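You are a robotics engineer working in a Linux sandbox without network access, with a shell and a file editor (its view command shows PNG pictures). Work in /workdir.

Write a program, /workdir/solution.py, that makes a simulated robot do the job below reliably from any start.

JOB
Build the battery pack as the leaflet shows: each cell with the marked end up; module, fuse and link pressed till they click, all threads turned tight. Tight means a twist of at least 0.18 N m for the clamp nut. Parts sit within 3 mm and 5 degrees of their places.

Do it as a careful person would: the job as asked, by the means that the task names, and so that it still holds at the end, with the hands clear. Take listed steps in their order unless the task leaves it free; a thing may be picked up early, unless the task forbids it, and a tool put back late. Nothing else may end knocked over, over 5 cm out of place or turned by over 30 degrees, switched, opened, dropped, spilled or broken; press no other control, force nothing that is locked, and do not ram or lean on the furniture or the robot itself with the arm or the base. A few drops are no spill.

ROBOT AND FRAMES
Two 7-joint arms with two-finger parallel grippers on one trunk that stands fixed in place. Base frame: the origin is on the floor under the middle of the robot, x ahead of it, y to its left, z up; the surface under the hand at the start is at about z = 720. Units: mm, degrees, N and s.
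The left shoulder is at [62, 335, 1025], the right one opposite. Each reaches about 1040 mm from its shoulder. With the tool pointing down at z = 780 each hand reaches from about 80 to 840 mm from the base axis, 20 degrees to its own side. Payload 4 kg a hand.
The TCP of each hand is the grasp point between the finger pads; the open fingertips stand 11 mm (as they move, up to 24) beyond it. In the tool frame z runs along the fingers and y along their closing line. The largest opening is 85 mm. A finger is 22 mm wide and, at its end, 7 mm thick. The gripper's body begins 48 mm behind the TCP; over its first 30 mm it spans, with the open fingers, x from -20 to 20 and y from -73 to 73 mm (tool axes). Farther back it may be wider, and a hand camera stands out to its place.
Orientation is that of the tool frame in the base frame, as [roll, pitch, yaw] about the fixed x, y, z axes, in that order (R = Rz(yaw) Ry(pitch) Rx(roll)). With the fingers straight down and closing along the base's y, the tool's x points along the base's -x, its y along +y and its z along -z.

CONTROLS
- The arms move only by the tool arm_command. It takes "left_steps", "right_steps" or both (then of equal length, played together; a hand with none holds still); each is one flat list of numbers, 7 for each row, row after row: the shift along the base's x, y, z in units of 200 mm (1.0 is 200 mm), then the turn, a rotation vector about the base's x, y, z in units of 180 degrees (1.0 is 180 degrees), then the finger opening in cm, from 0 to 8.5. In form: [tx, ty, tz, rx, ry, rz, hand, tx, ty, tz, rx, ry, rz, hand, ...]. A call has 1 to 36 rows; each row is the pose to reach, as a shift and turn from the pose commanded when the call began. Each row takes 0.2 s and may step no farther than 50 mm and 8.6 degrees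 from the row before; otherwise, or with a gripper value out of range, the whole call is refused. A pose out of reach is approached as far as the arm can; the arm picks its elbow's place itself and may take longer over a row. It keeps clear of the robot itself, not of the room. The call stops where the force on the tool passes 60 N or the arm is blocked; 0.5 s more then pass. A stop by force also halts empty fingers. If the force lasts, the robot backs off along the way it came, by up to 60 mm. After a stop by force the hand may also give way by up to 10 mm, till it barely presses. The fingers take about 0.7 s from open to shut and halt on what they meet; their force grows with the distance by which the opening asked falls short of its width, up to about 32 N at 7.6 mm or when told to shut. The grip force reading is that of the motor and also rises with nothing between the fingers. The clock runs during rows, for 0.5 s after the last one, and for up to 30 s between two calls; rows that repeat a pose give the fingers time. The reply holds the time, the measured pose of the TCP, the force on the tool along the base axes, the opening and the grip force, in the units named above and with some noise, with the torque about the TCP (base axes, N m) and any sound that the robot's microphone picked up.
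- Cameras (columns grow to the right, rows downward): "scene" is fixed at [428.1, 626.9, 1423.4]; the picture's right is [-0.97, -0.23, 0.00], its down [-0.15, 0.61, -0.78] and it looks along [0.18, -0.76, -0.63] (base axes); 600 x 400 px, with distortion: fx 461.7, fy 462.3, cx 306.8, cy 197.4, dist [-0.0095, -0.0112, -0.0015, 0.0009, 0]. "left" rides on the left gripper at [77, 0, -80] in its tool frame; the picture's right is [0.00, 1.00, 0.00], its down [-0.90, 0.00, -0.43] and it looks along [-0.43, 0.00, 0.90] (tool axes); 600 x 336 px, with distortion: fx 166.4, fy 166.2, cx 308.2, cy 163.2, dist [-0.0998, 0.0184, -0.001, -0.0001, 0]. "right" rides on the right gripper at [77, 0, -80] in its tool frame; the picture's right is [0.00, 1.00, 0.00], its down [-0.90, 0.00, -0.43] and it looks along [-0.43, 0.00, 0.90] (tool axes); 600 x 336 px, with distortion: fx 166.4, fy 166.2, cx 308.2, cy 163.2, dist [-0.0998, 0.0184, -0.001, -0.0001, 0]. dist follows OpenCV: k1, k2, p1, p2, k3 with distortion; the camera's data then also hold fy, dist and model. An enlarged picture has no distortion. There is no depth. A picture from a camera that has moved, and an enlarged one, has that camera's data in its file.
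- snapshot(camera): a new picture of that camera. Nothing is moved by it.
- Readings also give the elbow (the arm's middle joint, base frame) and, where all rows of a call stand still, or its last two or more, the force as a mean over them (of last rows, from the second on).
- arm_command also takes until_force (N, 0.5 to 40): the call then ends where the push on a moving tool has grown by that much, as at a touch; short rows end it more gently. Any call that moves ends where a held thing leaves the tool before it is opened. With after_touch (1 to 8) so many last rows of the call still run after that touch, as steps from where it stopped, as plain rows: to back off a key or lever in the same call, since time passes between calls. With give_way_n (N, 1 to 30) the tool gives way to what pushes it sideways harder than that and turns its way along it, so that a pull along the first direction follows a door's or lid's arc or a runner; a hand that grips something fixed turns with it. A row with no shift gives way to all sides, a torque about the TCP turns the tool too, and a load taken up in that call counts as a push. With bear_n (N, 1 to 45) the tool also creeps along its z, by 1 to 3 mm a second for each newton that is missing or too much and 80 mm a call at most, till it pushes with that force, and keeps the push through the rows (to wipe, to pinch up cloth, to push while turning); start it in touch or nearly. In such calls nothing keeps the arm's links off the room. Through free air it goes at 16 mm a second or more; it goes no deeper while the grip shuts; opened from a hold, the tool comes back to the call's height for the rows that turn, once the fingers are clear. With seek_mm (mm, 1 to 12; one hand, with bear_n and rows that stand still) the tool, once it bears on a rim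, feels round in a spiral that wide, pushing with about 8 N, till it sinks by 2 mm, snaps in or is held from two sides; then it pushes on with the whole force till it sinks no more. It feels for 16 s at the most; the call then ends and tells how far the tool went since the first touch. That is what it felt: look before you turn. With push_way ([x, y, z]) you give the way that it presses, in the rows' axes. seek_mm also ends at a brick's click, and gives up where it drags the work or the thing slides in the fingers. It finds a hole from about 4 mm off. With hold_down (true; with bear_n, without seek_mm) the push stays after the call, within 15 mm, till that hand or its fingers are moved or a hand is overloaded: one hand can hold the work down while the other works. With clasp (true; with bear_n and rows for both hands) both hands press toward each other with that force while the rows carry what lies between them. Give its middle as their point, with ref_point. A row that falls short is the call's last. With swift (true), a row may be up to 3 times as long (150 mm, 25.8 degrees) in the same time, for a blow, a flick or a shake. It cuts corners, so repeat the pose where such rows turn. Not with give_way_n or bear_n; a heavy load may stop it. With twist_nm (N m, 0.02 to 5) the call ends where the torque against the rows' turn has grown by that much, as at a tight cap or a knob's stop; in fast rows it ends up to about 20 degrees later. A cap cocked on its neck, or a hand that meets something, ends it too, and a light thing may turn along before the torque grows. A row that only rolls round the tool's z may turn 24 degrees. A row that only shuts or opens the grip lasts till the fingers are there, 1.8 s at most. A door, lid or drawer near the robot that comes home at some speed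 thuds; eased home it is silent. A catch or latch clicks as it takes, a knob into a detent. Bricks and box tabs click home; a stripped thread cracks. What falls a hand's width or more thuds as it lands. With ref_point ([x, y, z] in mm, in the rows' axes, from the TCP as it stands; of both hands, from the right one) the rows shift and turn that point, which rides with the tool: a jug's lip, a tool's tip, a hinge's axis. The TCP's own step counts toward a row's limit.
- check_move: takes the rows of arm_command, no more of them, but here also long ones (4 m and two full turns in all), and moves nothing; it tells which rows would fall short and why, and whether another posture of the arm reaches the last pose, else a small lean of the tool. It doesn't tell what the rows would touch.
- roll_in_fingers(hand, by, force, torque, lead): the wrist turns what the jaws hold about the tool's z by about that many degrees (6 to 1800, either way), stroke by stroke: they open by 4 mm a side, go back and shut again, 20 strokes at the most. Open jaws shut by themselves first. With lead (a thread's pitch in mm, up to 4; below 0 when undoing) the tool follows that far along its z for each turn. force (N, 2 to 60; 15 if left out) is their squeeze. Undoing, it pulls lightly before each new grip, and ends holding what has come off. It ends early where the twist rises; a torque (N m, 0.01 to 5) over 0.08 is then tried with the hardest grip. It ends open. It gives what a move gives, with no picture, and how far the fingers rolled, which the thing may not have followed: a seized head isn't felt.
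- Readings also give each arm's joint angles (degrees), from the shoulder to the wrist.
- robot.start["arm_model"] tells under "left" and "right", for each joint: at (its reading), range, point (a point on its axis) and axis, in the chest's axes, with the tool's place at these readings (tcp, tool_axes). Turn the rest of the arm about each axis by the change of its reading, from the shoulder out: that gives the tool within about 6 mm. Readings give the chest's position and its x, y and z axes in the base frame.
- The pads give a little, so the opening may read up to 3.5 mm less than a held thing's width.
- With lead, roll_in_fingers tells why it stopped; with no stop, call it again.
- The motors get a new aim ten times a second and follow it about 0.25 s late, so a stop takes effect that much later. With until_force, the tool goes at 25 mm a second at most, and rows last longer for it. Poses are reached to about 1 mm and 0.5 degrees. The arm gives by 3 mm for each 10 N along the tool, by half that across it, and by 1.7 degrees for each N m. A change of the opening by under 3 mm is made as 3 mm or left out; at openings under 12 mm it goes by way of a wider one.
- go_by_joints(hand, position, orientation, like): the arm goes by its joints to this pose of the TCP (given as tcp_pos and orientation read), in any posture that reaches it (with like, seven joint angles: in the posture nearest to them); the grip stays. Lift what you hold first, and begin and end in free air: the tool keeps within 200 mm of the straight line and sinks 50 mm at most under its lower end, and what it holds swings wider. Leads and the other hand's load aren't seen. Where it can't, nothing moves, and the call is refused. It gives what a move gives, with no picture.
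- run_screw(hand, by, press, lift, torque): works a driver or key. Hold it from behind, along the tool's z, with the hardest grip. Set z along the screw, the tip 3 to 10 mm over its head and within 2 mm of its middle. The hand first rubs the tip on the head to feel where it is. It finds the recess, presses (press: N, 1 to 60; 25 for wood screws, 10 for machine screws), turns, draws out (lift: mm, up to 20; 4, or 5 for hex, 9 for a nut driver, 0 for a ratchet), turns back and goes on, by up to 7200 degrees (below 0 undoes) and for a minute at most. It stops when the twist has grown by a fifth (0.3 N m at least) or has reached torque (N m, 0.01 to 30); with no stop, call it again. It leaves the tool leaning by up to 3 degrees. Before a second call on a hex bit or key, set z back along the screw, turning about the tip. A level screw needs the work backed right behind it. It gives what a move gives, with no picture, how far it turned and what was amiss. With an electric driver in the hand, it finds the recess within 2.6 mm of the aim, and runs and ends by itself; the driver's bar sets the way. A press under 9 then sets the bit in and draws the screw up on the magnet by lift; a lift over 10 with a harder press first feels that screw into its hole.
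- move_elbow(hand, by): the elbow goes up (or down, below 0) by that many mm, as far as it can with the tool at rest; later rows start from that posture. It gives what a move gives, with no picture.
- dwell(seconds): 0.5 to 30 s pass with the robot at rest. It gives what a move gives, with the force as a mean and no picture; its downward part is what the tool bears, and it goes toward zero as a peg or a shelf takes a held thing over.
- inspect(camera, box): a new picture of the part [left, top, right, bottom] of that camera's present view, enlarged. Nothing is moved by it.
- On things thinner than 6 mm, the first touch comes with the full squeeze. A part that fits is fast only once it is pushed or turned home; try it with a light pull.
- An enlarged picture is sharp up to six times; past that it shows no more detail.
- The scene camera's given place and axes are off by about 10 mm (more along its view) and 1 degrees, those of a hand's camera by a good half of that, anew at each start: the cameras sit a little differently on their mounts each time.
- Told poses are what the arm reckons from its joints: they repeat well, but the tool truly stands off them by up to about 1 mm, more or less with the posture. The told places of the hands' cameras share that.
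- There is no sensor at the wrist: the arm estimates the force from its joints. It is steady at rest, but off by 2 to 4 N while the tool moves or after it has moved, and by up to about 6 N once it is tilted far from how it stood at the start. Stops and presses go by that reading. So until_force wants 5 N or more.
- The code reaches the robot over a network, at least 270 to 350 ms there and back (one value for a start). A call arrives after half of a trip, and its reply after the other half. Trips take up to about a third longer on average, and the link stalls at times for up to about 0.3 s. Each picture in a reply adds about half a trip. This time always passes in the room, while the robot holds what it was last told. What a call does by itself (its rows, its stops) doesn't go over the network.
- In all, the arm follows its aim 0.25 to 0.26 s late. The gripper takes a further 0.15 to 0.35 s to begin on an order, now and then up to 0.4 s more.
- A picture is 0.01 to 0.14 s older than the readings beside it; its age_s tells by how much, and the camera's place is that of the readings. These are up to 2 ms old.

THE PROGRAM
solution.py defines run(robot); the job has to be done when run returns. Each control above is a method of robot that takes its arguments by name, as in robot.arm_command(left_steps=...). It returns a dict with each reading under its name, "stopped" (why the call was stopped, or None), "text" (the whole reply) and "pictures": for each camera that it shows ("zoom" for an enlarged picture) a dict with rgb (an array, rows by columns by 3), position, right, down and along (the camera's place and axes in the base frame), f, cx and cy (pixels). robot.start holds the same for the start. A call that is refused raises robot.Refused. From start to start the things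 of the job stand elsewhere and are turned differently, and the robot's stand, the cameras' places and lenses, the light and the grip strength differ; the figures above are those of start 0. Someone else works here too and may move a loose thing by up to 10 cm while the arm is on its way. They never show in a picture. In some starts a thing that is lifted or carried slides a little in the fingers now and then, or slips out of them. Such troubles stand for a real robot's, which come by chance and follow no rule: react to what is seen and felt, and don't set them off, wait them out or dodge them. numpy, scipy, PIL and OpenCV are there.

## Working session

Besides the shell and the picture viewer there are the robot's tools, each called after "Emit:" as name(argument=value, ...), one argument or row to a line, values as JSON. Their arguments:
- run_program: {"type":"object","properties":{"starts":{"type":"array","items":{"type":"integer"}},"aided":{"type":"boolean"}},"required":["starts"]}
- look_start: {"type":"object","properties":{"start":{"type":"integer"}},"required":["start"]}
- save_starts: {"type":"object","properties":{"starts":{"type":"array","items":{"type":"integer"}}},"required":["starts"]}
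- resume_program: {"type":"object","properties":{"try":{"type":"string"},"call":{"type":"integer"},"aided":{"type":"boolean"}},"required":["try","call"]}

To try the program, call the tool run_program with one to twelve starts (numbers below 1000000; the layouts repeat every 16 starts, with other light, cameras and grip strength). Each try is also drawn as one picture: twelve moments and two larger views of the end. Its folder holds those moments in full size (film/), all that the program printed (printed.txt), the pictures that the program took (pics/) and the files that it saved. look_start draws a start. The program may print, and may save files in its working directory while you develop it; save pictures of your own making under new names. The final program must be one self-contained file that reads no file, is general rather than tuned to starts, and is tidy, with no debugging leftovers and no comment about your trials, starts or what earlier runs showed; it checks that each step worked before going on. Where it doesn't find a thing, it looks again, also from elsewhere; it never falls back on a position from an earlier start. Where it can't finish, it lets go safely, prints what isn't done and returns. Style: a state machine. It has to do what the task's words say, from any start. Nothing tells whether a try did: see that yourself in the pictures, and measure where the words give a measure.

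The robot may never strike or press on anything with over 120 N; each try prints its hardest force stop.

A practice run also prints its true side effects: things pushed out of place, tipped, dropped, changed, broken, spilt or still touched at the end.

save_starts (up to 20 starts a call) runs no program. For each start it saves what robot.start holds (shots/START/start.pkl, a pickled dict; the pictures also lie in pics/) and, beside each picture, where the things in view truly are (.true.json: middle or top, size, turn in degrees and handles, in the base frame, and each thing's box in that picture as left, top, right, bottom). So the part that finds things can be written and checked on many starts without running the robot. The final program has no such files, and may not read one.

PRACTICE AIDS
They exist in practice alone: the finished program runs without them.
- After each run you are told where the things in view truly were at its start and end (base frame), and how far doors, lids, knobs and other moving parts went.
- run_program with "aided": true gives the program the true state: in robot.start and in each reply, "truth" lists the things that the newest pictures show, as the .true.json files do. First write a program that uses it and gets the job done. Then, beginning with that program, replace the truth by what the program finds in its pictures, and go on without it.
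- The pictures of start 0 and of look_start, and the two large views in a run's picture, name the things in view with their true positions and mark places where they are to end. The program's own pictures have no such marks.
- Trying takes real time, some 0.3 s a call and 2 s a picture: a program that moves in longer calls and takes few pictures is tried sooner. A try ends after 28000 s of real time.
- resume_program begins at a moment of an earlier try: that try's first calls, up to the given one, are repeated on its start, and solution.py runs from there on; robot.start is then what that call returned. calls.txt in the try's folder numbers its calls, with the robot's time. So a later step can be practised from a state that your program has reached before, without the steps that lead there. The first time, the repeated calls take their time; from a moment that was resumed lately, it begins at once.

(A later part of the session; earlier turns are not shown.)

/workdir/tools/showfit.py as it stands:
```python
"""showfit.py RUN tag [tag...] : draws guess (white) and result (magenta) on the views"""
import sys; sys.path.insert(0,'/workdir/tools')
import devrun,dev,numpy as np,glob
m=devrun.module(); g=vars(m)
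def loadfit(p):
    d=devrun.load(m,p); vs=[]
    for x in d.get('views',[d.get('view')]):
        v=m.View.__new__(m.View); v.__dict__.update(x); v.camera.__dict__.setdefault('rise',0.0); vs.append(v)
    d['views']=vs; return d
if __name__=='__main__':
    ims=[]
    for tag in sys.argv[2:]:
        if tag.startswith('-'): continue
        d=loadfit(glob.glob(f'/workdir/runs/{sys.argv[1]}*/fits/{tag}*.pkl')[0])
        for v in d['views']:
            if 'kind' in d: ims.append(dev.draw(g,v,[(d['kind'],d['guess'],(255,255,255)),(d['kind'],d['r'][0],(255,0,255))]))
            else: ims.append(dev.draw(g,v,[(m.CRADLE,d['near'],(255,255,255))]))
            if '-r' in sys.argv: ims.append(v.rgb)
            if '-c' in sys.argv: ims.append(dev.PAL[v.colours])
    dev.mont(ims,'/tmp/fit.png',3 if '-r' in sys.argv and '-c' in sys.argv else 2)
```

```bash
cd /workdir; sed -n 215,335p src/c_vision.py; grep -n -B6 -A3 'cradle is not where' runs/038_start413/log.txt | head -40 | cut -c1-160
```

```text
ROUND_FINGERTIPS = grid([11], [-68, 68], [-28, 28])
FINE = 0.25     # spacing of the samples in which marks are looked for


def readable_marks(camera, tool, boxes):
    """How much of the label shows past the boxes from this tool pose in the cradle's frame: 0 to 8."""
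    eye = tool @ camera.on_tool
    local = apply(inv(eye), MARK_CORNERS)
    clear = (np.all(np.abs(local[:, :2]) < (1.2, 0.85) * local[:, 2:], axis=1)
             & ~crosses(boxes, camera.on_tool[:3, 3], apply(inv(tool), MARK_CORNERS))
             & ~crosses(ROW_BOX, eye[:3, 3], MARK_CORNERS))
    facing = [angle(eye[:3, 3] - pose[:3, 3], pose[:3, 2]) < 60 for _, pose in MARKS]
    return (clear.reshape(-1, 4).all(axis=1) & facing).reshape(-1, 2).any(axis=1).sum()


def summit(profile):
    """Where a profile peaks, in samples from its middle; NaN if it does so at one of its ends."""
    at = np.argmax(profile)
    if not 0 < at < len(profile) - 1:
        return np.nan
    low, top, high = profile[at - 1:at + 2]
    return at - (len(profile) - 1) / 2 + (low - high) / (2 * (low - 2 * top + high) - 1e-9)


def flat_patch(length, width):
    """Points that cover a rectangle, as rows and columns."""
    x, y = np.meshgrid(spaced(-length / 2, length / 2, FINE), spaced(-width / 2, width / 2, FINE), indexing="ij")
    return np.stack([x, y, 0 * x], -1)


def read_marks(view, cradle):
    """The middles of the label's plus and minus marks: in the cradle's frame and in the picture."""
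    patch, mark_patch = flat_patch(27, 36), flat_patch(14, 23)
    u, v = np.abs(mark_patch[..., 0]), np.abs(mark_patch[..., 1])
    minus = (v < 4) & (u < 1) | (v > 10.7) | (u > 6.2)
    found = []
    for plus, mark in MARKS:
        pose = cradle @ mark
        sight, covered = view.pose[:3, 3] - pose[:3, 3], view.colour_at(view.project(apply(pose, mark_patch[::8, ::8])))
        if angle(sight, pose[:3, 2]) > 68 or np.any(covered == HIDDEN):
            continue
        shape = (minus | plus & (v < 1) & (u < 4.3)).astype(np.float32)
        shape = cv2.GaussianBlur(shape, (0, 0), 0.8 * norm(sight) / view.f / FINE)
        match = cv2.matchTemplate(view.rgb_at(view.project(apply(pose, patch))).min(axis=2), shape, cv2.TM_CCOEFF_NORMED)
        shift = FINE * np.array([summit(match.max(axis=1)), summit(match.max(axis=0)), 0])
        if match.max() > 0.6 and np.isfinite(shift).all():
            found.append(np.r_[mark[:3, 3], view.project(apply(pose, shift))])
    return np.reshape(found, (-1, 5))


def read_fingertips(views):
    """The tips of the light stripes on the open pads: in the tool frame and in the first of the views."""
    def colours(tip, patch):
        return np.array([view.rgb_at(view.project(apply(view.tool @ frame(*tip, pitch=-90), patch))) for view in views])

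    stripe, asides, changes = (np.abs(flat_patch(1, 9)[:1, :, 1]) < 3.1).astype(np.float32), [], []
    for tip in FINGERTIPS:
        flanks = np.minimum(colours(tip, flat_patch(12, 21) - (17, 0, 0)).min(axis=3).mean(axis=(0, 1)), 110)
        asides.append(FINE * summit(cv2.matchTemplate(flanks[None], stripe, cv2.TM_CCOEFF_NORMED)[0]))
        ends = colours(tip, flat_patch(17, 3) + (0, np.nan_to_num(asides[-1]), 0)).mean(axis=2)
        changes.append(norm(ends[:, 3:] - ends[:, :-3], axis=2).max(axis=0))
    first = np.argmax(np.max(changes, axis=0) > 0.4 * np.max(changes))
    near = np.abs(np.arange(len(changes[0])) - first - 2) < 7
    steps = np.array([(0, aside, FINE * summit(change * near)) for aside, change in zip(asides, changes)])
    if not np.isfinite(steps).all():
        raise Setback("the fingertips could not be made out")
    return np.c_[FINGERTIPS, views[0].project(apply(views[0].tool, FINGERTIPS + steps))]


def sight_label(view, near):
    """Looks for the label round this pose. Returns the cradle's rough pose and the marks, or None."""
    area = near[:2, 3] + grid(spaced(-21, 21, 3), spaced(-21, 21, 3))
    turns = [frame(yaw=heading(near) + turn) for turn in spaced(-6, 6, 2)]
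    found = [pose for score, pose in search(CRADLE, [view], area, [(near[2, 3], turns)]) if score > 0.35]
    found += [snap_outline(CRADLE, [view], pose, np.diag([3, 4, 0, 0, 0, 1.5])) for pose in found]
    marks, pose = max(((read_marks(view, pose), pose) for pose in [near] + found), key=lambda pair: len(pair[0]))
    if len(marks) < 3:
        return None
    pose = fit_label(view, marks, pose, rise=10)
    marks = read_marks(view, pose)
    return (pose, marks) if len(marks) >= 4 and np.ptp(marks[:, 1]) > 70 else None


def unmistakable(sighting):
    """Whether so much of the label was read that it cannot have been taken for itself two slots further on."""
    return bool(sighting) and np.ptp(sighting[1][:, 1]) > 130


def misses(view, pose, marks):
    """How far the marks of a thing at this pose lie from where they were read, in units of their accuracy."""
    points = apply(pose, marks[:, :3])
    scale = norm(view.pose[:3, 3] - points, axis=1)[:, None] / view.f
    return ((view.project(points) - marks[:, 3:]) * scale).ravel() / 0.08


def fit_label(view, marks, guess, rise=0.7):
    """The cradle's pose from the marks in one view; rise tells how far the guess may be off in height."""
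    def residuals(x):
        return np.r_[misses(view, frame(*x[:3], yaw=x[3]), marks), (x[2] - guess[2, 3]) / rise]

    x = least_squares(residuals, np.r_[guess[:3, 3], heading(guess)], loss="soft_l1").x
    return frame(*x[:3], yaw=x[3])


def fit_camera(camera, sightings, guess, tip_views=()):
    """Corrects the camera's place by views of the label, in each of which the arm is a little off, and of the
    fingertips. Returns the cradle's pose."""
    tips = read_fingertips(tip_views) if tip_views else None
    spread = np.repeat([8, 0.5] + [0.6, 0.1] * len(sightings), 3)

    def residuals(x):
        pose, steps = frame(*x[:3], yaw=x[3]), x[4:].reshape(-1, 6)
        camera.correction = stepped(np.eye(4), steps[0])
        seen = [misses(view, stepped(pose, step), marks) for (view, marks), step in zip(sightings, steps[1:])]
        seen += [misses(view, view.tool, tips) for view in tip_views[:1]]
        return np.r_[np.concatenate(seen), (x[2] - LABEL_HEIGHT) / 0.7, x[4:] / spread]

    start = np.r_[guess[:2, 3], LABEL_HEIGHT, heading(guess), step_between(np.eye(4), camera.correction)]
    x = least_squares(residuals, np.r_[start, np.zeros(6 * len(sightings))], loss="soft_l1").x
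    left = np.abs(residuals(x))
    if np.median(left) > 2 or left[-len(spread):].max() > 6:
300-  #310 t562 l  p[613.4 110.8 807.8] w26.8 F[2 1 1] e[0.  0.3 0.8] 
301-INSERT #310 t562
302-  #312 t565 l  p[759.3 104.9 858.9] w26.8 F[2 1 1] e[ 0.3  0.2 -0.3] 
303-  label None
304-  #315 t568 l  p[718.9 144.8 859. ] w26.8 F[1 0 1] e[-0.1  0.1 -0.2] 
305-  label None
306:PRINT Setback in insert: the cradle is not where it was
307-  truth [('cradle', [739, 95, 765], 0), ('cell', [759, 83, 764], 0), ('cell', [760, 12, 764], 180), ('cell', [758, 179, 764], 0), ('cell', [759, 107, 764], 
308-RECOVER #316 t568
309-  #317 t570 l  p[719.  144.8 859. ] w26.8 F[1 0 1] e[0.1 0.  0. ] 
--
311-  #319 t572 r  p[ 400.1 -520.1 1018.8] w24.8 F[0 0 1] e[-0.5  0.4 -0.3] 
312-INSERT #319 t572
313-  #321 t575 l  p[759.4 104.4 859. ] w26.8 F[2 0 0] e[ 0.4 -0.3 -0.2] 
314-  label None
315-  #324 t577 l  p[719.  144.4 859. ] w26.8 F[2 0 2] e[-0.  -0.3 -0.2] 
316-  label None
317:PRINT Setback in insert: the cradle is not where it was
318-  truth [('cradle', [739, 95, 765], 0), ('cell', [759, 83, 764], 0), ('cell', [760, 12, 764], 180), ('cell', [758, 179, 764], 0), ('cell', [759, 107, 764], 
319-RECOVER #325 t577
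320-  #326 t579 l  p[719.  144.4 858.9] w26.8 F[2 0 2] e[ 0.   0.  -0.1] 
--
322-  #328 t581 r  p[ 400.2 -520.1 1017.5] w24.8 F[0 0 1] e[ 0.1  0.  -1.3] 
323-INSERT #328 t581
324-  #330 t584 l  p[758.9 104.9 859.1] w26.8 F[2 0 0] e[-0.1  0.2 -0.1] 
325-  label None
326-  #333 t587 l  p[719.2 144.1 858.8] w26.8 F[2 0 2] e[ 0.2 -0.6 -0.4] 
327-  label None
328:PRINT Setback in insert: the cradle is not where it was
329-  truth [('cradle', [739, 95, 765], 0), ('cell', [759, 83, 764], 0), ('cell', [760, 12, 764], 180), ('cell', [758, 179, 764], 0), ('cell', [759, 107, 764], 
330-RECOVER #334 t587
331-  #335 t588 l  p[719.2 144.2 858.7] w26.8 F[2 0 1] e[ 0.   0.1 -0.1] 
--
390-  #435 t754 l  p[616.  177.7 807.1] w26.8 F[1 0 1] e[ 0.  -0.1  0.1] 
391-INSERT #435 t754
392-  #437 t758 l  p[759.2 102.7 858.8] w26.8 F[0 1 1] e[ 0.5 -0.4 -0.1] 
393-  label None
394-  #440 t760 l  p[718.4 143.5 859.4] w26.8 F[1 0 1] e[-0.3  0.4  0.5] 
395-  label None
396:PRINT Setback in insert: the cradle is not where it was
```

```bash
cd /workdir; ls runs/038_start413/fits | grep label | head -4;  python3 tools/showfit.py 038_start413 313_label 316_label; grep 'FETCH.*clamp' runs/038_start413/log.txt
```

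```text
313_label.pkl
316_label.pkl
322_label.pkl
325_label.pkl
FETCH #303 t548 clamp>clamp [611.42 101.88 732.62] l-45/84:0.0 l-45/90:0.5
FETCH #428 t740 clamp>clamp [615.08 168.01 732.6 ] l-45/89:0.0 l-45/89:0.6
FETCH #553 t933 clamp>clamp [627.74 138.61 732.54] l-45/89:0.0 l-45/89:0.6
```

View /tmp/fit.png

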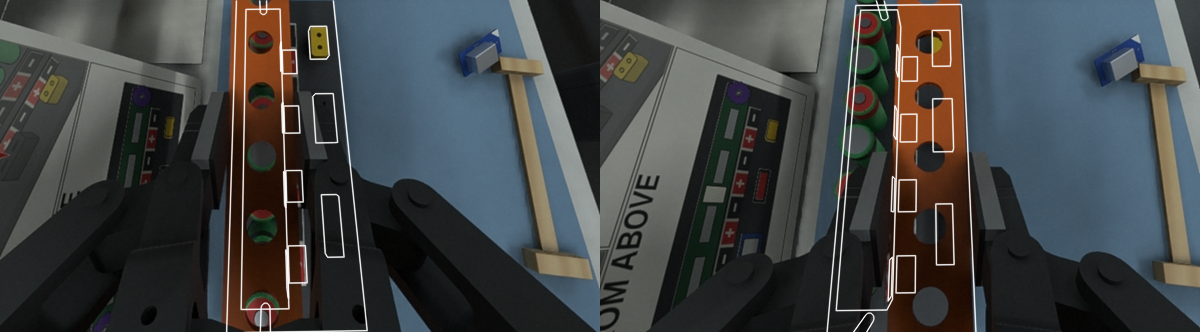

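```bash
cd /workdir; cat src/a_base.py | sed -n 1,151p | grep -n 'def \|^[A-Z]' | cut -c1-110; sed -n '/^def crosses/,/^def /p' src/a_base.py; cat src/c_zbench.py
```

```text
3:Lengths are in mm, angles in degrees, forces in N. A pose is a 4 x 4 matrix. The cradle's frame
18:TABLE = 720.0
19:UP = np.array([0.0, 0.0, 1.0])
20:NO_LOAD = np.zeros((0, 3))
29:def frame(x=0.0, y=0.0, z=0.0, roll=0.0, pitch=0.0, yaw=0.0):
36:def pointing(point, yaw=0.0, lean=0.0):
41:def apply(pose, points):
45:def shifted(pose, shift):
51:def stepped(pose, step):
58:def step_between(start, end):
63:def unit(vectors):
67:def dot(a, b):
71:def angle(a, b):
75:def angle_about(axis, a, b):
79:def heading(pose):
83:def spaced(low, high, gap):
87:def grid(*axes):
91:def sample(items, most):
95:def excess(value, start, span):
102:def tip_length(opening):
107:def gripper_boxes(opening, stroke=0.0):
123:def gripper_points(opening):
127:def bounds(points):
132:def box_corners(boxes):
137:def box_distance(boxes, points):
145:def crosses(boxes, eye, points):
def crosses(boxes, eye, points):
    """Which lines of sight from the eye to the points pass through a box."""
    rays = np.where(np.abs(points - eye) < 1e-6, 1e-6, points - eye)
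    cuts = (boxes[:, None] - eye) / rays[None, :, None]
    enter, leave = cuts.min(axis=2).max(axis=2), cuts.max(axis=2).min(axis=2)
    return ((enter < leave) & (enter < 1) & (leave > 0)).any(axis=0)



# ---------------------------------------------------------------- the bench and what lies on it

@dataclass(eq=False)
class Part:
    kind: Kind
    pose: np.ndarray

    @property
    def points(self):
        return apply(self.pose, self.kind.points)


def count_colours(views, points, *groups):
    """For each group of colours, in how many views each point shows one of them."""
    colours = np.array([np.where(view.shows(points), view.colour_at(view.project(points)), HIDDEN) for view in views])
    return [np.isin(colours, [COLOUR_CODE[name] for name in group]).sum(axis=0) for group in groups]


class Bench:
    """The blue mat, the boards that stand behind it, and the wooden things on and beside it."""

    def __init__(self, views, cradle):
        xs, ys = spaced(380, 920, 4), spaced(-760, 680, 4)
        floor = grid(xs, ys, [TABLE])
        blue, other = count_colours(views, floor, ["mat"], ["pale", "green"])
        mask = cv2.morphologyEx((blue > other).reshape(len(xs), -1).astype(np.uint8), cv2.MORPH_OPEN, np.ones((3, 3)))
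        _, patches, sizes, _ = cv2.connectedComponentsWithStats(mask)
        self.mat = floor[(sizes[patches.ravel(), cv2.CC_STAT_AREA] > 250) & (mask.ravel() > 0)]
        if len(self.mat) < 1500:
            raise Setback("the mat was not seen")
        middle, sides, turn = cv2.minAreaRect(self.mat[:, :2].astype(np.float32))
        self.pose = frame(*middle, TABLE, yaw=(turn + 45) % 90 - 45)
        self.half = np.sort(sides) / 2 + 2
        boards = grid([self.half[0] + 18], spaced(-700, 700, 8), spaced(0, 280, 8))
        boards[:, 0] += np.minimum(0.3 * boards[:, 2], 32)
        self.boards, self.wood = apply(self.pose, boards), self.wooden_things(views, cradle)

    def area(self, gap, front, back, left, right):
        """Points all over the mat and these margins round it."""
        across, along = self.half
        points = grid(spaced(-across - front, across + back, gap), spaced(-along - right, along + left, gap), [0])
        return apply(self.pose, points)[:, :2]

    def wooden_things(self, views, cradle):
        """Fills the room that looks wooden from all sides; only beside the mat is any of it tall."""
        columns, layers = self.area(2.5, 20, 10, 20, 170), []
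        columns = columns[cKDTree(cradle.points[:, :2]).query(columns)[0] > 4]
        beside = apply(inv(self.pose), np.c_[columns, np.zeros(len(columns))])[:, 1] < -self.half[1] - 10
        for height in (4, 12.5, 19, 29, 42, 56, 70, 85, 100):
            points = np.c_[columns, np.full(len(columns), TABLE + height)]
            wood, blue, other = count_colours(views, points, ["wood"], ["mat"],
                                              ["green", "pale", "red", "yellow", "orange"])
            solid = (wood > 1 + 4 * blue + np.where(beside, 3, 0.7) * other) & (beside | (height < 35))
            solid[solid] = cKDTree(columns[solid]).query_ball_point(columns[solid], 6, return_length=True) > 5
            columns, beside = columns[solid], beside[solid]
            layers.append(points[solid])
        return np.vstack(layers)

    def carve(self, view):
        """Drops the supposed wood through which a close view sees something blue."""
        self.wood = self.wood[count_colours([view], self.wood, ["mat", "blue"])[0] == 0]


def level_play(kind, pose, shift, turn):
    """Play along the table and about the vertical, unless such a turn would not show."""
    return [shift, shift, 0.1, 0.05, 0.05, turn if kind.period or abs(pose[2, 2]) < 0.98 else 0.05]


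def resting_play(kind, pose):
    """How far a lying part may be from where the search has it; only some parts are found leaning."""
    return [6, 6, 3, 8, 8, 8] if any(pitch % 90 for pitch, _ in kind.rests) else level_play(kind, pose, 6, 8)


def settled(kind, pose):
    """The pose of a small part, set exactly into one of its rests if it is nearly so."""
    for pitch, height in [] if kind.long else kind.rests:
        rest = frame(*pose[:2, 3], TABLE + height, pitch=pitch, yaw=heading(pose @ frame(yaw=90)) - 90)
        step = step_between(pose, rest)
        if abs(step[2]) < 3 and norm(step[3:]) < (5 if pitch % 90 else 10):
            return rest
    return pose


def find_loose(kind, views, bench, known, most, thorough=False):
    """Up to so many parts of a kind that are none of the known ones, with their scores, the likeliest first.

    A thorough search also covers the table beside the mat and the ways in which a fallen part lies.
    """
    beside = 110 * thorough
    area = bench.area(5 if kind.long else 3, 15, -25 if kind.long else 5, 15 + beside,
                      0 if kind.colour == "green" else 130 + beside)
    taken = [part.points[:, :2] for part in known if part.kind in (CRADLE, kind)]
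    area = area[cKDTree(np.vstack(taken)).query(area)[0] > 6]
    guesses = []
    for rests, count in [(kind.rests, most + 4)] + [(kind.falls, 3)] * thorough:
        guesses += search(kind, views, area, [(TABLE + height, kind.turns(pitch)) for pitch, height in rests], count)
    fits = []
    for _, guess in guesses:
        pose, score, share = fit_part(kind, views, guess, resting_play(kind, guess), reach=12 if kind.long else 5)
        if score > 0.28 and share > 0.1:
            oddness = abs(pose[2, 2] ** 2 - np.cos(np.radians(kind.rests[0][0])) ** 2)
            fits.append((score + share - 0.2 * oddness, pose))
    found = []
    for score, pose in sorted(fits, key=lambda fit: -fit[0]):
        if all(norm(pose[:2, 3] - other.pose[:2, 3]) > 17 for _, other in found):
            found.append((score, Part(kind, pose)))
    return found
```

```bash
cd /workdir; grep -h -B1 -A1 'slipped\|left the\|leaves\|thud' runs/0[2-4]*/log.txt | grep -v '^--' | cut -c1-210 | grep -v 'truth\|^ *tq\|RECOVER\|fit ' | head -20; grep -c 'not where it was' runs/0[234][0789]_*/log.txt | grep -v ':0' | tr '\n' ' '
```

```text
  #125 t216 r  p[774.3  36.  785.9] w17.9 F[ 1 -2  2] j[-12 -11  44  49] 
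  #126 t217 r  p[773.5  36.7 830.4] w0.0 F[ 0 -1  1] j[-12 -11  48  47] stopped in row 5 (right hand): the held thing left the tool; the commanded pose is now the measured one
PRINT Setback in fetch: the right arm was held up: stopped in row 5 (right hand): the held thing left the tool; the commanded pose is now the measured one
HAND_OVER #291 t521
  #293 t525 l  p[562.8 155.5 895.8] w0.0 F[-4 -1  0] j[ -6 -42  57 -47] heard: thud | stopped in row 16 (left hand): the held thing left the tool; the commanded pose is now the measured one
PRINT Setback in hand_over: the left arm was held up: stopped in row 16 (left hand): the held thing left the tool; the commanded pose is now the measured one
  #464 t955 l  p[555.  284.2 756.4] w16.0 F[0 1 2] e[-0.3 -0.1 -0.1] 
  #465 t956 l  p[555.4 284.5 797.1] w0.0 F[0 1 0] e[  0.1   0.2 -19.4] stopped in row 5 (left hand): the held thing left the tool; the commanded pose is now the measured one
PRINT Setback in fetch: the left arm was held up: stopped in row 5 (left hand): the held thing left the tool; the commanded pose is now the measured one
  #586 t1197 l  p[558.5 286.2 765.1] w16.0 F[-2  0  0] e[ 0.2 -0.1  0.1] 
  #587 t1201 l  p[558.4 287.1 866.8] w0.0 F[0 0 0] e[  0.1   0.8 -12.2] stopped in row 14 (left hand): the held thing left the tool; the commanded pose is now the measured one
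PRINT Setback in recover: the left arm was held up: stopped in row 14 (left hand): the held thing left the tool; the commanded pose is now the measured one
SET_DOWN #510 t1019
  #512 t1020 l  p[617.8  86.1 879.2] w0.0 F[0 0 0] e[  5.  -60.7   7.8] stops so far: 1, the hardest at 60 N | stopped in row 1 (left hand): the held thing left the tool; the commanded pose is now the measured 
PRINT Setback in set_down: the left arm was held up: stopped in row 1 (left hand): the held thing left the tool; the commanded pose is now the measured one
    TRUTH [('clamp', [599.0, 29.0, 730.0], 92.0, 3), ('strip', [588.0, 19.0, 741.0], -90.0, 2)]
  #323 t618 l {'until_force': 25} p[580.   46.4 768.1] w0.0 F[1 0 5] e[-2.1 -5.6  5.7] stopped in row 4 (left hand): the held thing left the tool; the commanded pose is now the measured one
  #336 t610 r  p[712.  168.7 791.8] w18.1 F[-2 -1  3] e[-0.3  0.1 -0.5] 
  #337 t613 r  p[712.5 168.9 851.3] w0.0 F[-2  0  0] e[ 0.2  0.3 -1. ] stopped in row 6 (right hand): the held thing left the tool; the commanded pose is now the measured one
PRINT Setback in fetch: the right arm was held up: stopped in row 6 (right hand): the held thing left the tool; the commanded pose is now the measured one
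runs/038_start405/log.txt:1 runs/038_start406/log.txt:1 runs/038_start412/log.txt:1 runs/038_start413/log.txt:7 runs/038_start414/log.txt:1 
```

```bash
cd /workdir; wc -l src/*.py; cat src/g_build.py
```

```text
   151 src/a_base.py
   186 src/b_parts.py
   106 src/c_view.py
   337 src/c_vision.py
   109 src/c_zbench.py
   229 src/d_hand.py
   218 src/e_plan.py
   151 src/f_world.py
   495 src/g_build.py
  1982 total


# ---------------------------------------------------------------- the state machine

CRUISE = TABLE + 118          # gripper and load cross the bench above this height
MOST_SETBACKS, MOST_CHOICES = 14, 60    # without a seat being done
PITCH = 1.0

# Yaw, lean, aim in front of the label, and height of the poses from which a camera is calibrated.
LABEL_STATIONS = [(0, 10, 0, 880), (45, 25, 0, 890), (70, -10, 30, 880), (110, -35, 30, 880), (165, -25, 50, 880)]
# Position, yaw and lean of the left hand's poses for looking over the bench; the right hand mirrors them.
FRONT_STATIONS = [((600, 400, 910), 0, 0), ((600, 130, 910), 0, 0), ((650, 40, 890), 0, 10)]
BACK_STATIONS = [((620, 200, 910), 130, -15), ((640, 420, 910), 170, -15)]
OUTER_STATIONS = [((620, 570, 910), 120, -10), ((610, 560, 900), 20, 5)]


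class Builder:
    """Each state is a method that returns the next state; a Setback leads to the state recover."""

    def __init__(self, robot):
        self.robot = robot
        self.hands = [Hand(robot, "left"), Hand(robot, "right")]
        self.world = World(self.hands)
        self.move = self.hand = self.held = None      # the move under way, its hand, and the part's pose in that
        self.subject = None                           # the part to be examined next
        self.examined = set()
        self.setbacks = self.choices = self.done = self.surveys = self.retries = 0

    def run(self):
        state = self.unfold
        while state:
            try:
                state = state()
            except (Setback, self.robot.Refused, ValueError, IndexError) as trouble:
                print(f"Setback in {state.__name__}: {trouble}")
                self.setbacks += 1
                state = self.recover if self.setbacks <= MOST_SETBACKS else None if state == self.finish else self.finish
        undone = [seat.name for seat in self.world.seats if not seat.done]
        print("Not done: " + ", ".join(undone) if undone else "The battery pack is built.")

    # -- looking

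    def look_from(self, hand, stations):
        """Wide views from the stations, which lie a little elsewhere on each round."""
        views, wander = [], 25 * np.sin(self.surveys * np.array([2.0, 2.7, 0.0]))
        for (x, y, z), yaw, lean in stations:
            hand.travel(pointing(wander + (x, y * hand.side, z), yaw * hand.side, lean), CRUISE)
            views.append(hand.look())
        return views

    def spot_cradle(self, hand, views):
        """Searches the views for the cradle, and goes to the likeliest places till it can read the label."""
        area = grid(spaced(480, 820, 4), spaced(-340, 340, 4))
        turns = [frame(yaw=yaw) for yaw in spaced(-45, 45, 5)]
        found = [entry for view in views for entry in search(CRADLE, [view], area, [(LABEL_HEIGHT, turns)], 2)]
        found += [(0.6, self.world.cradle.pose)] if self.world.cradle else []
        for _, pose in sorted(found, key=lambda entry: -entry[0])[:4]:
            hand.travel(hand.viewpoint(pose[:3, 3], 0, 10, 880), CRUISE)
            view = hand.look(apply(pose, LABEL_CORNERS * [2, 1.55, 1]))
            for sighting in (sight_label(view, pose @ frame(y=aside)) for aside in (0, -48, 48)):
                if unmistakable(sighting):
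                    return Part(CRADLE, sighting[0])
        raise Setback("the cradle was not seen")

    def calibrate(self, hand, label_views, tip_views):
        """Finds where the hand's camera truly sits, and how much higher the arm stands than it reckons."""
        camera, pose = hand.camera, self.world.cradle.pose
        for tips in [[]] + [tip_views] * 3:
            found = [(view, sight_label(view, pose)) for view in label_views]
            found = [(view, sighting[1]) for view, sighting in found if sighting]
            if len(found) < 3:
                raise Setback("the cradle's label could not be read")
            pose = fit_camera(camera, found, pose, tips)
            for view in label_views:
                view.refresh()
        rise = LABEL_HEIGHT - pose[2, 3]
        camera.rise += rise
        hand.aim, self.world.cradle.pose = shifted(hand.aim, UP * rise), shifted(pose, UP * rise)
        hand.calibrated = True

    def sight_cradle(self, hand, tool, load=NO_LOAD):
        """Measures the cradle's pose anew, from near this tool pose where the fingers leave the label in view."""
        near = self.world.cradle.pose.copy()
        near[2, 3] = LABEL_HEIGHT
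        boxes = np.vstack([gripper_boxes(max(hand.opening, hand.width))[:11], bounds(load)])
        steps = grid(spaced(-160, 40, 40), spaced(-120, 120, 40), [0], [0], [0], spaced(-80, 80, 40))
        poses = np.array([hand.within_reach(stepped(tool, step)) for step in steps])
        marks = np.array([readable_marks(hand.camera, inv(near) @ pose, boxes) for pose in poses])
        costs = excess(-marks, -7, 1.5) + hand.strain(poses) + norm(steps / ([120] * 5 + [25]), axis=1)
        for _ in range(2):
            vantage = poses[np.argmin(costs + hand.misgivings(poses))]
            hand.travel(vantage, CRUISE, load)
            view = hand.look(apply(near, LABEL_CORNERS))
            sighting = sight_label(view, near)
            if unmistakable(sighting) or sighting and norm(step_between(near, sighting[0])[[0, 1, 5]]) < 8:
                self.world.cradle.pose = fit_label(view, sighting[1], near)
                return
            costs += 5 * (norm(poses[:, :3, 3] - vantage[:3, 3], axis=1) < 50)
        raise Setback("the cradle is not where it was")

    def close_views(self, part):
        """Looks closely at a part from two sides."""
        hand = self.hands[bool(part.pose[1, 3] < 0)]
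        self.call_up(hand, 85)
        around = part.pose[:3, 3] + grid(*[[-1, 1]] * 3) * ((130, 130, 10) if part.kind.long else (42, 42, 10))
        height, views = max(CRUISE + 30, part.pose[2, 3] + 80), []
        for yaw, lean in ((0, 15), (150, -25)):
            hand.travel(hand.viewpoint(part.pose[:3, 3], yaw * hand.side, lean, height), CRUISE)
            views.append(hand.look(around))
        return views

    def confirm(self, part, views, guess, play, reach=2.0):
        """The pose of a loose part as these close views show it."""
        pose, score, share = fit_part(part.kind, views, guess, play, reach)
        if score + share < 0.55:
            self.world.ghosts.append(part)
            raise Setback(f"the {part.kind.name} is not where it was")
        return pose

    def check_hold(self):
        """Sees where the part sits in the fingers; it can slide and turn in the plane of the pads."""
        hand, kind = self.hand, self.move.part.kind
        if not self.holding:
            raise Setback(f"the {kind.name} has slipped out of the fingers")
        view = hand.look(apply(hand.pose @ self.held, kind.corners * ([2, 1.1, 2] if kind.long else 1.5)))
        fits = []
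        for slide, turn, reach in ((0.5, 0.15, 2), (3.5, 0.5, 4), (3.5, 6, 4)):
            if all(share < 0.45 for _, share in fits):
                play = [slide, 0.1, slide, 0.05, turn, 0.05]
                fits.append(fit_outline(kind, [view], view.tool @ self.held, play, view.tool[:3, :3], reach))
        self.held = inv(view.tool) @ next((pose for pose, share in fits if share >= 0.45), fits[0][0])

    # -- handling

    def other(self, hand):
        return self.hands[hand is self.hands[0]]

    def park(self, hand):
        goal = pointing((400, 520 * hand.side, 1020), 30 * hand.side)
        if norm(hand.aim[:3, 3] - goal[:3, 3]) > 10:
            hand.travel(goal, CRUISE)

    def call_up(self, hand, opening):
        """Parks the other hand and sets this one's opening for its next move."""
        self.park(self.other(hand))
        hand.opening = opening

    @property
    def holding(self):
        return self.held is not None and self.hand.width > 6

    @property
    def load(self):
        """The held part's corners in the tool frame."""
        return apply(self.held, self.move.part.kind.corners)

    def above(self, tool):
        """The pose over this one at which gripper and load clear all that is on the bench."""
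        points = np.vstack([box_corners(gripper_boxes(self.hand.width)), self.load])
        return shifted(tool, UP * max(CRUISE - 6 - apply(tool, points)[:, 2].min(), 0))

    def reach_for(self, hand, tool, what, slack=1.5):
        """Lowers the open fingers round something, ready to stop at a touch."""
        if hand.feel(tool) and hand.pose[2, 3] > tool[2, 3] + slack:
            hand.shunned.append(tool)
            raise Setback(f"the fingers met something beside the {what}")

    def grasp(self, hand, grip, pose):
        """Shuts the fingers on the part that stands at this pose; they open again if it is not there."""
        off = step_between(np.eye(4), inv(pose @ grip.tool) @ hand.pose) * [1, 0, 1, 0, 1, 0]
        opening = hand.opening
        hand.set_opening(0)
        width = hand.width
        if not -4.5 < width - grip.width < 3:
            hand.set_opening(opening)
            hand.shunned.append(hand.aim)
            raise Setback(f"the fingers shut to {width:.0f} mm, not to {grip.width:.0f} mm")
        self.hand, self.held = hand, inv(grip.tool @ stepped(np.eye(4), off))

    def let_go(self, stroke):
        hand, self.held = self.hand, None
        hand.set_opening(self.move.place.grip.width + stroke)
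        hand.lift(HOVER)

    def set_fingertips(self, hold, margin=0.0):
        """Sets a hand's shut fingertips on a spot, which may be higher than supposed by the margin."""
        hand = hold.hand
        hand.opening = 0
        hand.travel(shifted(hold.tool, UP * HOVER), CRUISE)
        hand.move(shifted(hold.tool, UP * (margin + 15)), 15)
        hand.feel(shifted(hold.tool, -UP * 4), shift=2.5)
        if not -4 < hand.pose[2, 3] - hold.tool[2, 3] < margin + 4:
            hand.shunned.append(hold.tool)
            raise Setback("the fingertips did not come down where they should")

    def roll(self, hand, seat, degrees, torque):
        """Turns a nut down till the torque is reached. Returns how far the fingers rolled, and whether it was."""
        rolled = 0.0
        while degrees - rolled > 90:
            hand.use("roll_in_fingers", by=degrees - rolled, force=20, torque=torque, lead=PITCH)
            stroke = abs(hand.reply["fingers rolled"])
            rolled += stroke
            seat.pose = shifted(seat.pose, -UP * PITCH * stroke / 360)
            if hand.reply["stopped"] or stroke < 5:
                return rolled, "torque asked for" in hand.reply["text"]
        return rolled, False

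    # -- states

    def unfold(self):
        for hand in sorted(self.hands, key=lambda hand: hand.side * hand.aim[1, 3]):
            hand.go_home()
        return self.survey

    def survey(self):
        """Looks over the bench with both hands, and calibrates their cameras on the first round."""
        world, views, thorough = self.world, [], self.surveys > 0
        for hand in self.hands:
            self.call_up(hand, 85)
            views += self.look_from(hand, FRONT_STATIONS)
            if not hand.calibrated:
                balance_colours(hand.camera, views[-3:])
            if hand is self.hands[0]:
                world.cradle = self.spot_cradle(hand, views[-2:])
            labels, tips = [], []
            for yaw, lean, ahead, height in LABEL_STATIONS[::2 if hand.calibrated else 1]:
                target = apply(world.cradle.pose, (-ahead, 0, 0))
                hand.travel(hand.viewpoint(target, yaw * hand.side, lean, height), CRUISE)
                views.append(hand.look())
                if not hand.calibrated:
                    labels.append(hand.look(apply(world.cradle.pose, LABEL_CORNERS * [2, 1.1, 1])))
                    tips.append(hand.look(apply(hand.pose, ROUND_FINGERTIPS)))
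            if labels:
                self.calibrate(hand, labels, tips)
            views += self.look_from(hand, BACK_STATIONS + OUTER_STATIONS * thorough)
        for view in views:
            view.refresh()
        world.take_stock(views, thorough)
        self.examined.clear()
        self.surveys += 1
        return self.choose

    def choose(self):
        world = self.world
        done = sum(seat.filled + seat.done for seat in world.seats)
        if done > self.done:
            self.done, self.setbacks, self.choices = done, 0, 0
        self.choices += 1
        seat = next((seat for seat in world.seats if not seat.done), None)
        if not seat or self.choices > MOST_CHOICES:
            return self.finish
        if seat.kind is NUT:
            seat = next((nut for nut in world.seats if nut.kind is NUT and not nut.filled), seat)
        if seat.filled:
            return self.tighten if seat.kind is NUT else self.press_home
        unseen = [part for part in world.loose if part not in self.examined and part.kind is not CELL]
        self.subject = next((part for part in unseen if part.kind is seat.kind), None)
        if not self.subject and seat.kind is NUT and world.posts_too_far():
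            self.subject = next(iter(unseen), None)
        if not self.subject:
            self.move, self.retries = seat.kind is NUT and world.cradle_move() or world.next_move(seat), 0
            self.subject = next((part for part in unseen if part is self.move.part), None)
        if self.subject:
            return self.examine
        return self.draw_cradle if self.move.part is world.cradle else self.fetch

    def examine(self):
        part = self.subject
        views = self.close_views(part)
        for view in views:
            self.world.bench.carve(view)
        part.pose = settled(part.kind, self.confirm(part, views, part.pose, resting_play(part.kind, part.pose), 4))
        self.examined.add(part)
        return self.choose

    def fetch(self):
        """Hovers over the part, measures its place once more, and picks it up."""
        pick, part = self.move.pick, self.move.part
        hand = pick.hand
        self.call_up(hand, pick.grip.width + PICK_STROKE)
        hand.travel(shifted(pick.tool, UP * HOVER), CRUISE)
        view = hand.look(np.vstack([part.points + shift for shift in grid([-14, 14], [-14, 14], [0])]))
        part.pose = self.confirm(part, [view], pick.pose, level_play(part.kind, pick.pose, 4, 6))
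        step = step_between(pick.pose, part.pose)
        if norm(step[:3]) > 5 or norm(step[3:]) > 10:
            return self.choose
        tool = part.pose @ pick.grip.tool
        hand.move(shifted(tool, UP * 45))
        self.reach_for(hand, tool, part.kind.name)
        self.grasp(hand, pick.grip, part.pose)
        hand.move(shifted(hand.aim, UP * HOVER), 10)
        return self.hand_over if self.move.meeting else self.insert if self.move.seat else self.set_down

    def hand_over(self):
        giving, taking = self.move.meeting
        giver, taker = giving.hand, taking.hand
        giver.travel(giving.pose @ inv(self.held), CRUISE, self.load)
        self.check_hold()
        cell = giver.pose @ self.held @ inv(giving.pose) @ taking.pose
        away = cell[:3, 2] * np.sign(taking.grip.tool[2, 3])
        taker.opening = taking.grip.width + 20
        taker.travel(shifted(cell @ taking.grip.tool, away * 110), CRUISE)
        try:
            taker.move(shifted(cell @ taking.grip.tool, away * 45))
            view = taker.look(apply(cell, CELL.corners * [3, 3, 1.3]))
            cell, share = fit_outline(CELL, [view], cell, [1, 1, 1, 0.3, 0.3, 0.05], cell[:3, :3])
            if share < 0.15:
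                raise Setback("the cell is not in the giving hand")
            taker.move(shifted(cell @ taking.grip.tool, away * 35))
            if taker.feel(cell @ taking.grip.tool):
                raise Setback("the taking hand met something")
            self.grasp(taker, taking.grip, cell)
            giver.set_opening(giving.grip.width + 20)
        finally:
            idle = self.other(self.hand)
            idle.move(shifted(idle.aim, away * (110 if idle is taker else -110)), 20)
            self.park(idle)
        return self.insert

    def set_down(self):
        hand, move = self.hand, self.move
        hand.travel(self.above(move.place.tool), CRUISE, self.load)
        self.check_hold()
        tool = move.place.pose @ inv(self.held)
        hand.move(shifted(tool, UP * 40), 20)
        hand.feel(shifted(tool, -UP * 1.5), force=6)
        if hand.pose[2, 3] > tool[2, 3] + 5 and self.retries < 5:
            hand.shunned.append(move.place.tool)
            raise Setback(f"the {move.part.kind.name} came down on something")
        move.part.pose = move.place.pose
        self.let_go(PICK_STROKE)
        return self.recover if move.retreat else self.choose

    def draw_cradle(self):
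        """Takes the cradle by its fuse socket and draws it over the mat."""
        move, cradle = self.move, self.world.cradle
        hand, grip = move.pick.hand, move.pick.grip
        self.call_up(hand, grip.width + PICK_STROKE)
        self.sight_cradle(hand, shifted(move.pick.tool, UP * 130))
        tool = cradle.pose @ grip.tool
        hand.travel(shifted(tool, UP * 90), CRUISE)
        hand.move(shifted(tool, UP * 45), 20)
        self.reach_for(hand, tool, "socket", 2)
        self.grasp(hand, grip, cradle.pose)
        stuck = hand.feel(shifted(hand.aim, (move.place.pose - cradle.pose)[:3, 3] * [1, 1, 0]), force=20)
        cradle.pose = hand.pose @ self.held
        self.let_go(PICK_STROKE)
        self.sight_cradle(hand, shifted(hand.aim, UP * 70))
        if stuck:
            raise Setback("the cradle ran into something")
        return self.choose

    def insert(self):
        """Measures cradle and held part from just beside the seat, and lowers the part into it."""
        hand, cradle, seat = self.hand, self.world.cradle, self.move.seat
        self.sight_cradle(hand, self.above(cradle.pose @ self.move.within @ inv(self.held)), self.load)
        self.check_hold()
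        tool, grip = cradle.pose @ self.move.within @ inv(self.held), self.move.place.grip
        if norm(step_between(self.held, inv(grip.tool))) > 4 and not self.world.has_room(self.move.part, tool, grip.width):
            self.retries += 2
            raise Setback(f"the {seat.name} has slid too far in the fingers")

        def height():
            return hand.pose[2, 3] - tool[2, 3]

        hand.travel(hand.within_reach(self.above(tool), LONGEST_REACH), CRUISE - 8, self.load)
        hand.move(shifted(tool, UP * max(seat.entry + 12, min(height(), 55))), 20)
        hand.clicked = False
        if not hand.feel(shifted(tool, UP * (seat.entry + 2.5))):
            hand.feel(shifted(tool, -UP * 2), force=8, shift=1.5)
        if height() > seat.entry + 4 or not self.holding:
            raise Setback(f"the {seat.name} met something over its seat")
        hand.bear(9, 2 if height() > 2 else 0.6, slant=0)
        if height() > max(seat.entry - 3, (seat.entry + seat.catch) / 2):
            found = hand.bear(9, 0.4, slant=0, seek_mm=2.5 if seat.catch else 4)
            if not found and not hand.clicked:
                raise Setback(f"the {seat.name} does not find its way in")
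            cradle.pose = shifted(cradle.pose, 0.8 * (hand.pose - tool)[:3, 3] * [1, 1, 0])
        hand.ease()
        if seat.catch + 2.5 < height() < seat.entry - 3:
            hand.feel(shifted(hand.aim, -UP * (height() + 1)), force=9, shift=1.5)
        if not hand.clicked and not -6 < height() < seat.catch + min(2.5, seat.entry - seat.catch - 1.2):
            hand.shunned.append(tool)
            raise Setback(f"the {seat.name} stopped {height():.1f} mm over its seat")
        return self.screw_on if seat.kind is NUT else self.press if seat.catch else self.release

    def screw_on(self):
        """Runs a nut down to just above the strip; run further, it would lever up the other end."""
        self.held = None
        self.roll(self.hand, self.move.seat, 4.3 * 360, torque=0.06)
        return self.release

    def tighten(self):
        """One hand holds the cradle down while the other turns its nut tight."""
        world = self.world
        hand = next(hand for hand in self.hands if not world.nut_of(hand).fast)
        holder, seat = self.other(hand), world.nut_of(hand)
        self.call_up(hand, GRIPS[NUT][0].width + PICK_STROKE)
        turning = Planner(self.hands, NUT, world.bench.wood).places(world.pose_of(seat), hand.side)
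        if not turning:
            raise Setback(f"the {seat.name} is out of reach")
        within = inv(world.cradle.pose) @ turning[0].tool
        self.sight_cradle(hand, hand.within_reach(shifted(turning[0].tool, UP * 50)))
        tool = world.cradle.pose @ within
        hand.travel(hand.within_reach(shifted(tool, UP * 30), LONGEST_REACH), CRUISE - 8)
        self.set_fingertips(world.fingertip_hold([holder], apply(world.cradle.pose, (-22, 106 * holder.side, 0))))
        holder.bear(20, 1.5, hold_down=True)
        self.reach_for(hand, tool, seat.name, 2)
        rolled, seat.fast = self.roll(hand, seat, 5 * 360, torque=0.3)
        hand.lift(30)
        holder.ease()
        holder.lift(HOVER)
        if not seat.fast:
            raise Setback(f"the {seat.name} does not get tight")
        if rolled > 150:
            world.nut_of(holder).fast = False
        return self.choose

    def press(self):
        """Presses the held part into its socket; a leaning hand, which turns under load, only sets it firmly."""
        hand, seat = self.hand, self.move.seat
        hand.press((18,) if abs(self.move.place.grip.lean) > 30 else (18, 28))
        if not hand.clicked:
            self.check_hold()
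            if angle((hand.pose @ self.held)[:3, 2], UP) > 7:
                raise Setback(f"the {seat.name} has turned in the fingers")
        return self.release

    def release(self):
        hand, seat, part = self.hand, self.move.seat, self.move.part
        part.pose = hand.pose @ (inv(self.move.place.grip.tool) if self.held is None else self.held)
        self.let_go(RELEASE_STROKE if seat.kind is not NUT else PICK_STROKE)
        seat.filled, seat.fast = True, seat.catch > 0 and hand.clicked
        self.world.loose.remove(part)
        if seat.kind is not CELL and not seat.fast:
            view = hand.look(apply(part.pose, part.kind.corners * ([2, 1.1, 2] if part.kind.long else [2, 2, 1.2])))
            seat.filled = stands_at(part.kind, [view], part.pose) or stands_at(part.kind, self.close_views(part), part.pose)
        if not seat.filled:
            raise Setback(f"the {seat.name} is not in its seat")
        return self.choose

    def press_home(self):
        """Presses on the top of a part with shut fingers till it clicks, or has twice been felt to be home."""
        world = self.world
        seat = next(seat for seat in world.seats if not seat.done)
        top = seat.kind.corners[seat.kind.corners[:, 2] > seat.kind.corners[:, 2].max() - 0.05].mean(axis=0)
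        hold = world.fingertip_hold(self.hands, apply(world.pose_of(seat), top))
        hand = hold.hand
        self.call_up(hand, 0)
        self.sight_cradle(hand, shifted(hold.tool, UP * 110))
        hold = world.fingertip_hold([hand], apply(world.pose_of(seat), top))
        hand.clicked = False
        self.set_fingertips(hold, seat.entry)
        hand.press((20, 32, 45))
        seat.felt_home += hand.pose[2, 3] < hold.tool[2, 3] + 1.5
        hand.lift(HOVER)
        seat.fast = hand.clicked or seat.felt_home > 1
        if not seat.fast:
            hand.shunned.append(hold.tool)
            raise Setback(f"the {seat.name} does not click home")
        return self.choose

    def recover(self):
        """Lifts the hands clear. A part still held is tried once more or put down; then the robot looks round."""
        if not self.holding:
            self.held = None
        for hand in self.hands:
            hand.ease()
            if hand.aim[2, 3] < CRUISE + 30:
                hand.lift(CRUISE + 40 - hand.aim[2, 3])
        if self.holding:
            self.retries += 1
            receiver = self.hand is self.move.place.hand
            if self.retries < 3 and self.move.seat:
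                return self.insert if receiver else self.hand_over
            move = self.world.move_back(self.move.part, self.move.place if receiver else self.move.pick)
            self.move = move or Move(self.move.part, self.move.pick, self.move.pick, 0)
            self.move.retreat = True
            return self.set_down
        for hand in self.hands:
            hand.back_off()
        return self.unfold

    def finish(self):
        """Clears the hands; a part still held is first lowered till it stands on something."""
        if self.holding:
            self.hand.feel(shifted(self.hand.aim, UP * (TABLE - self.hand.aim[2, 3])), force=6)
            self.let_go(PICK_STROKE)
        for hand in self.hands:
            self.park(hand)
        return None


def run(robot):
    Builder(robot).run()
```

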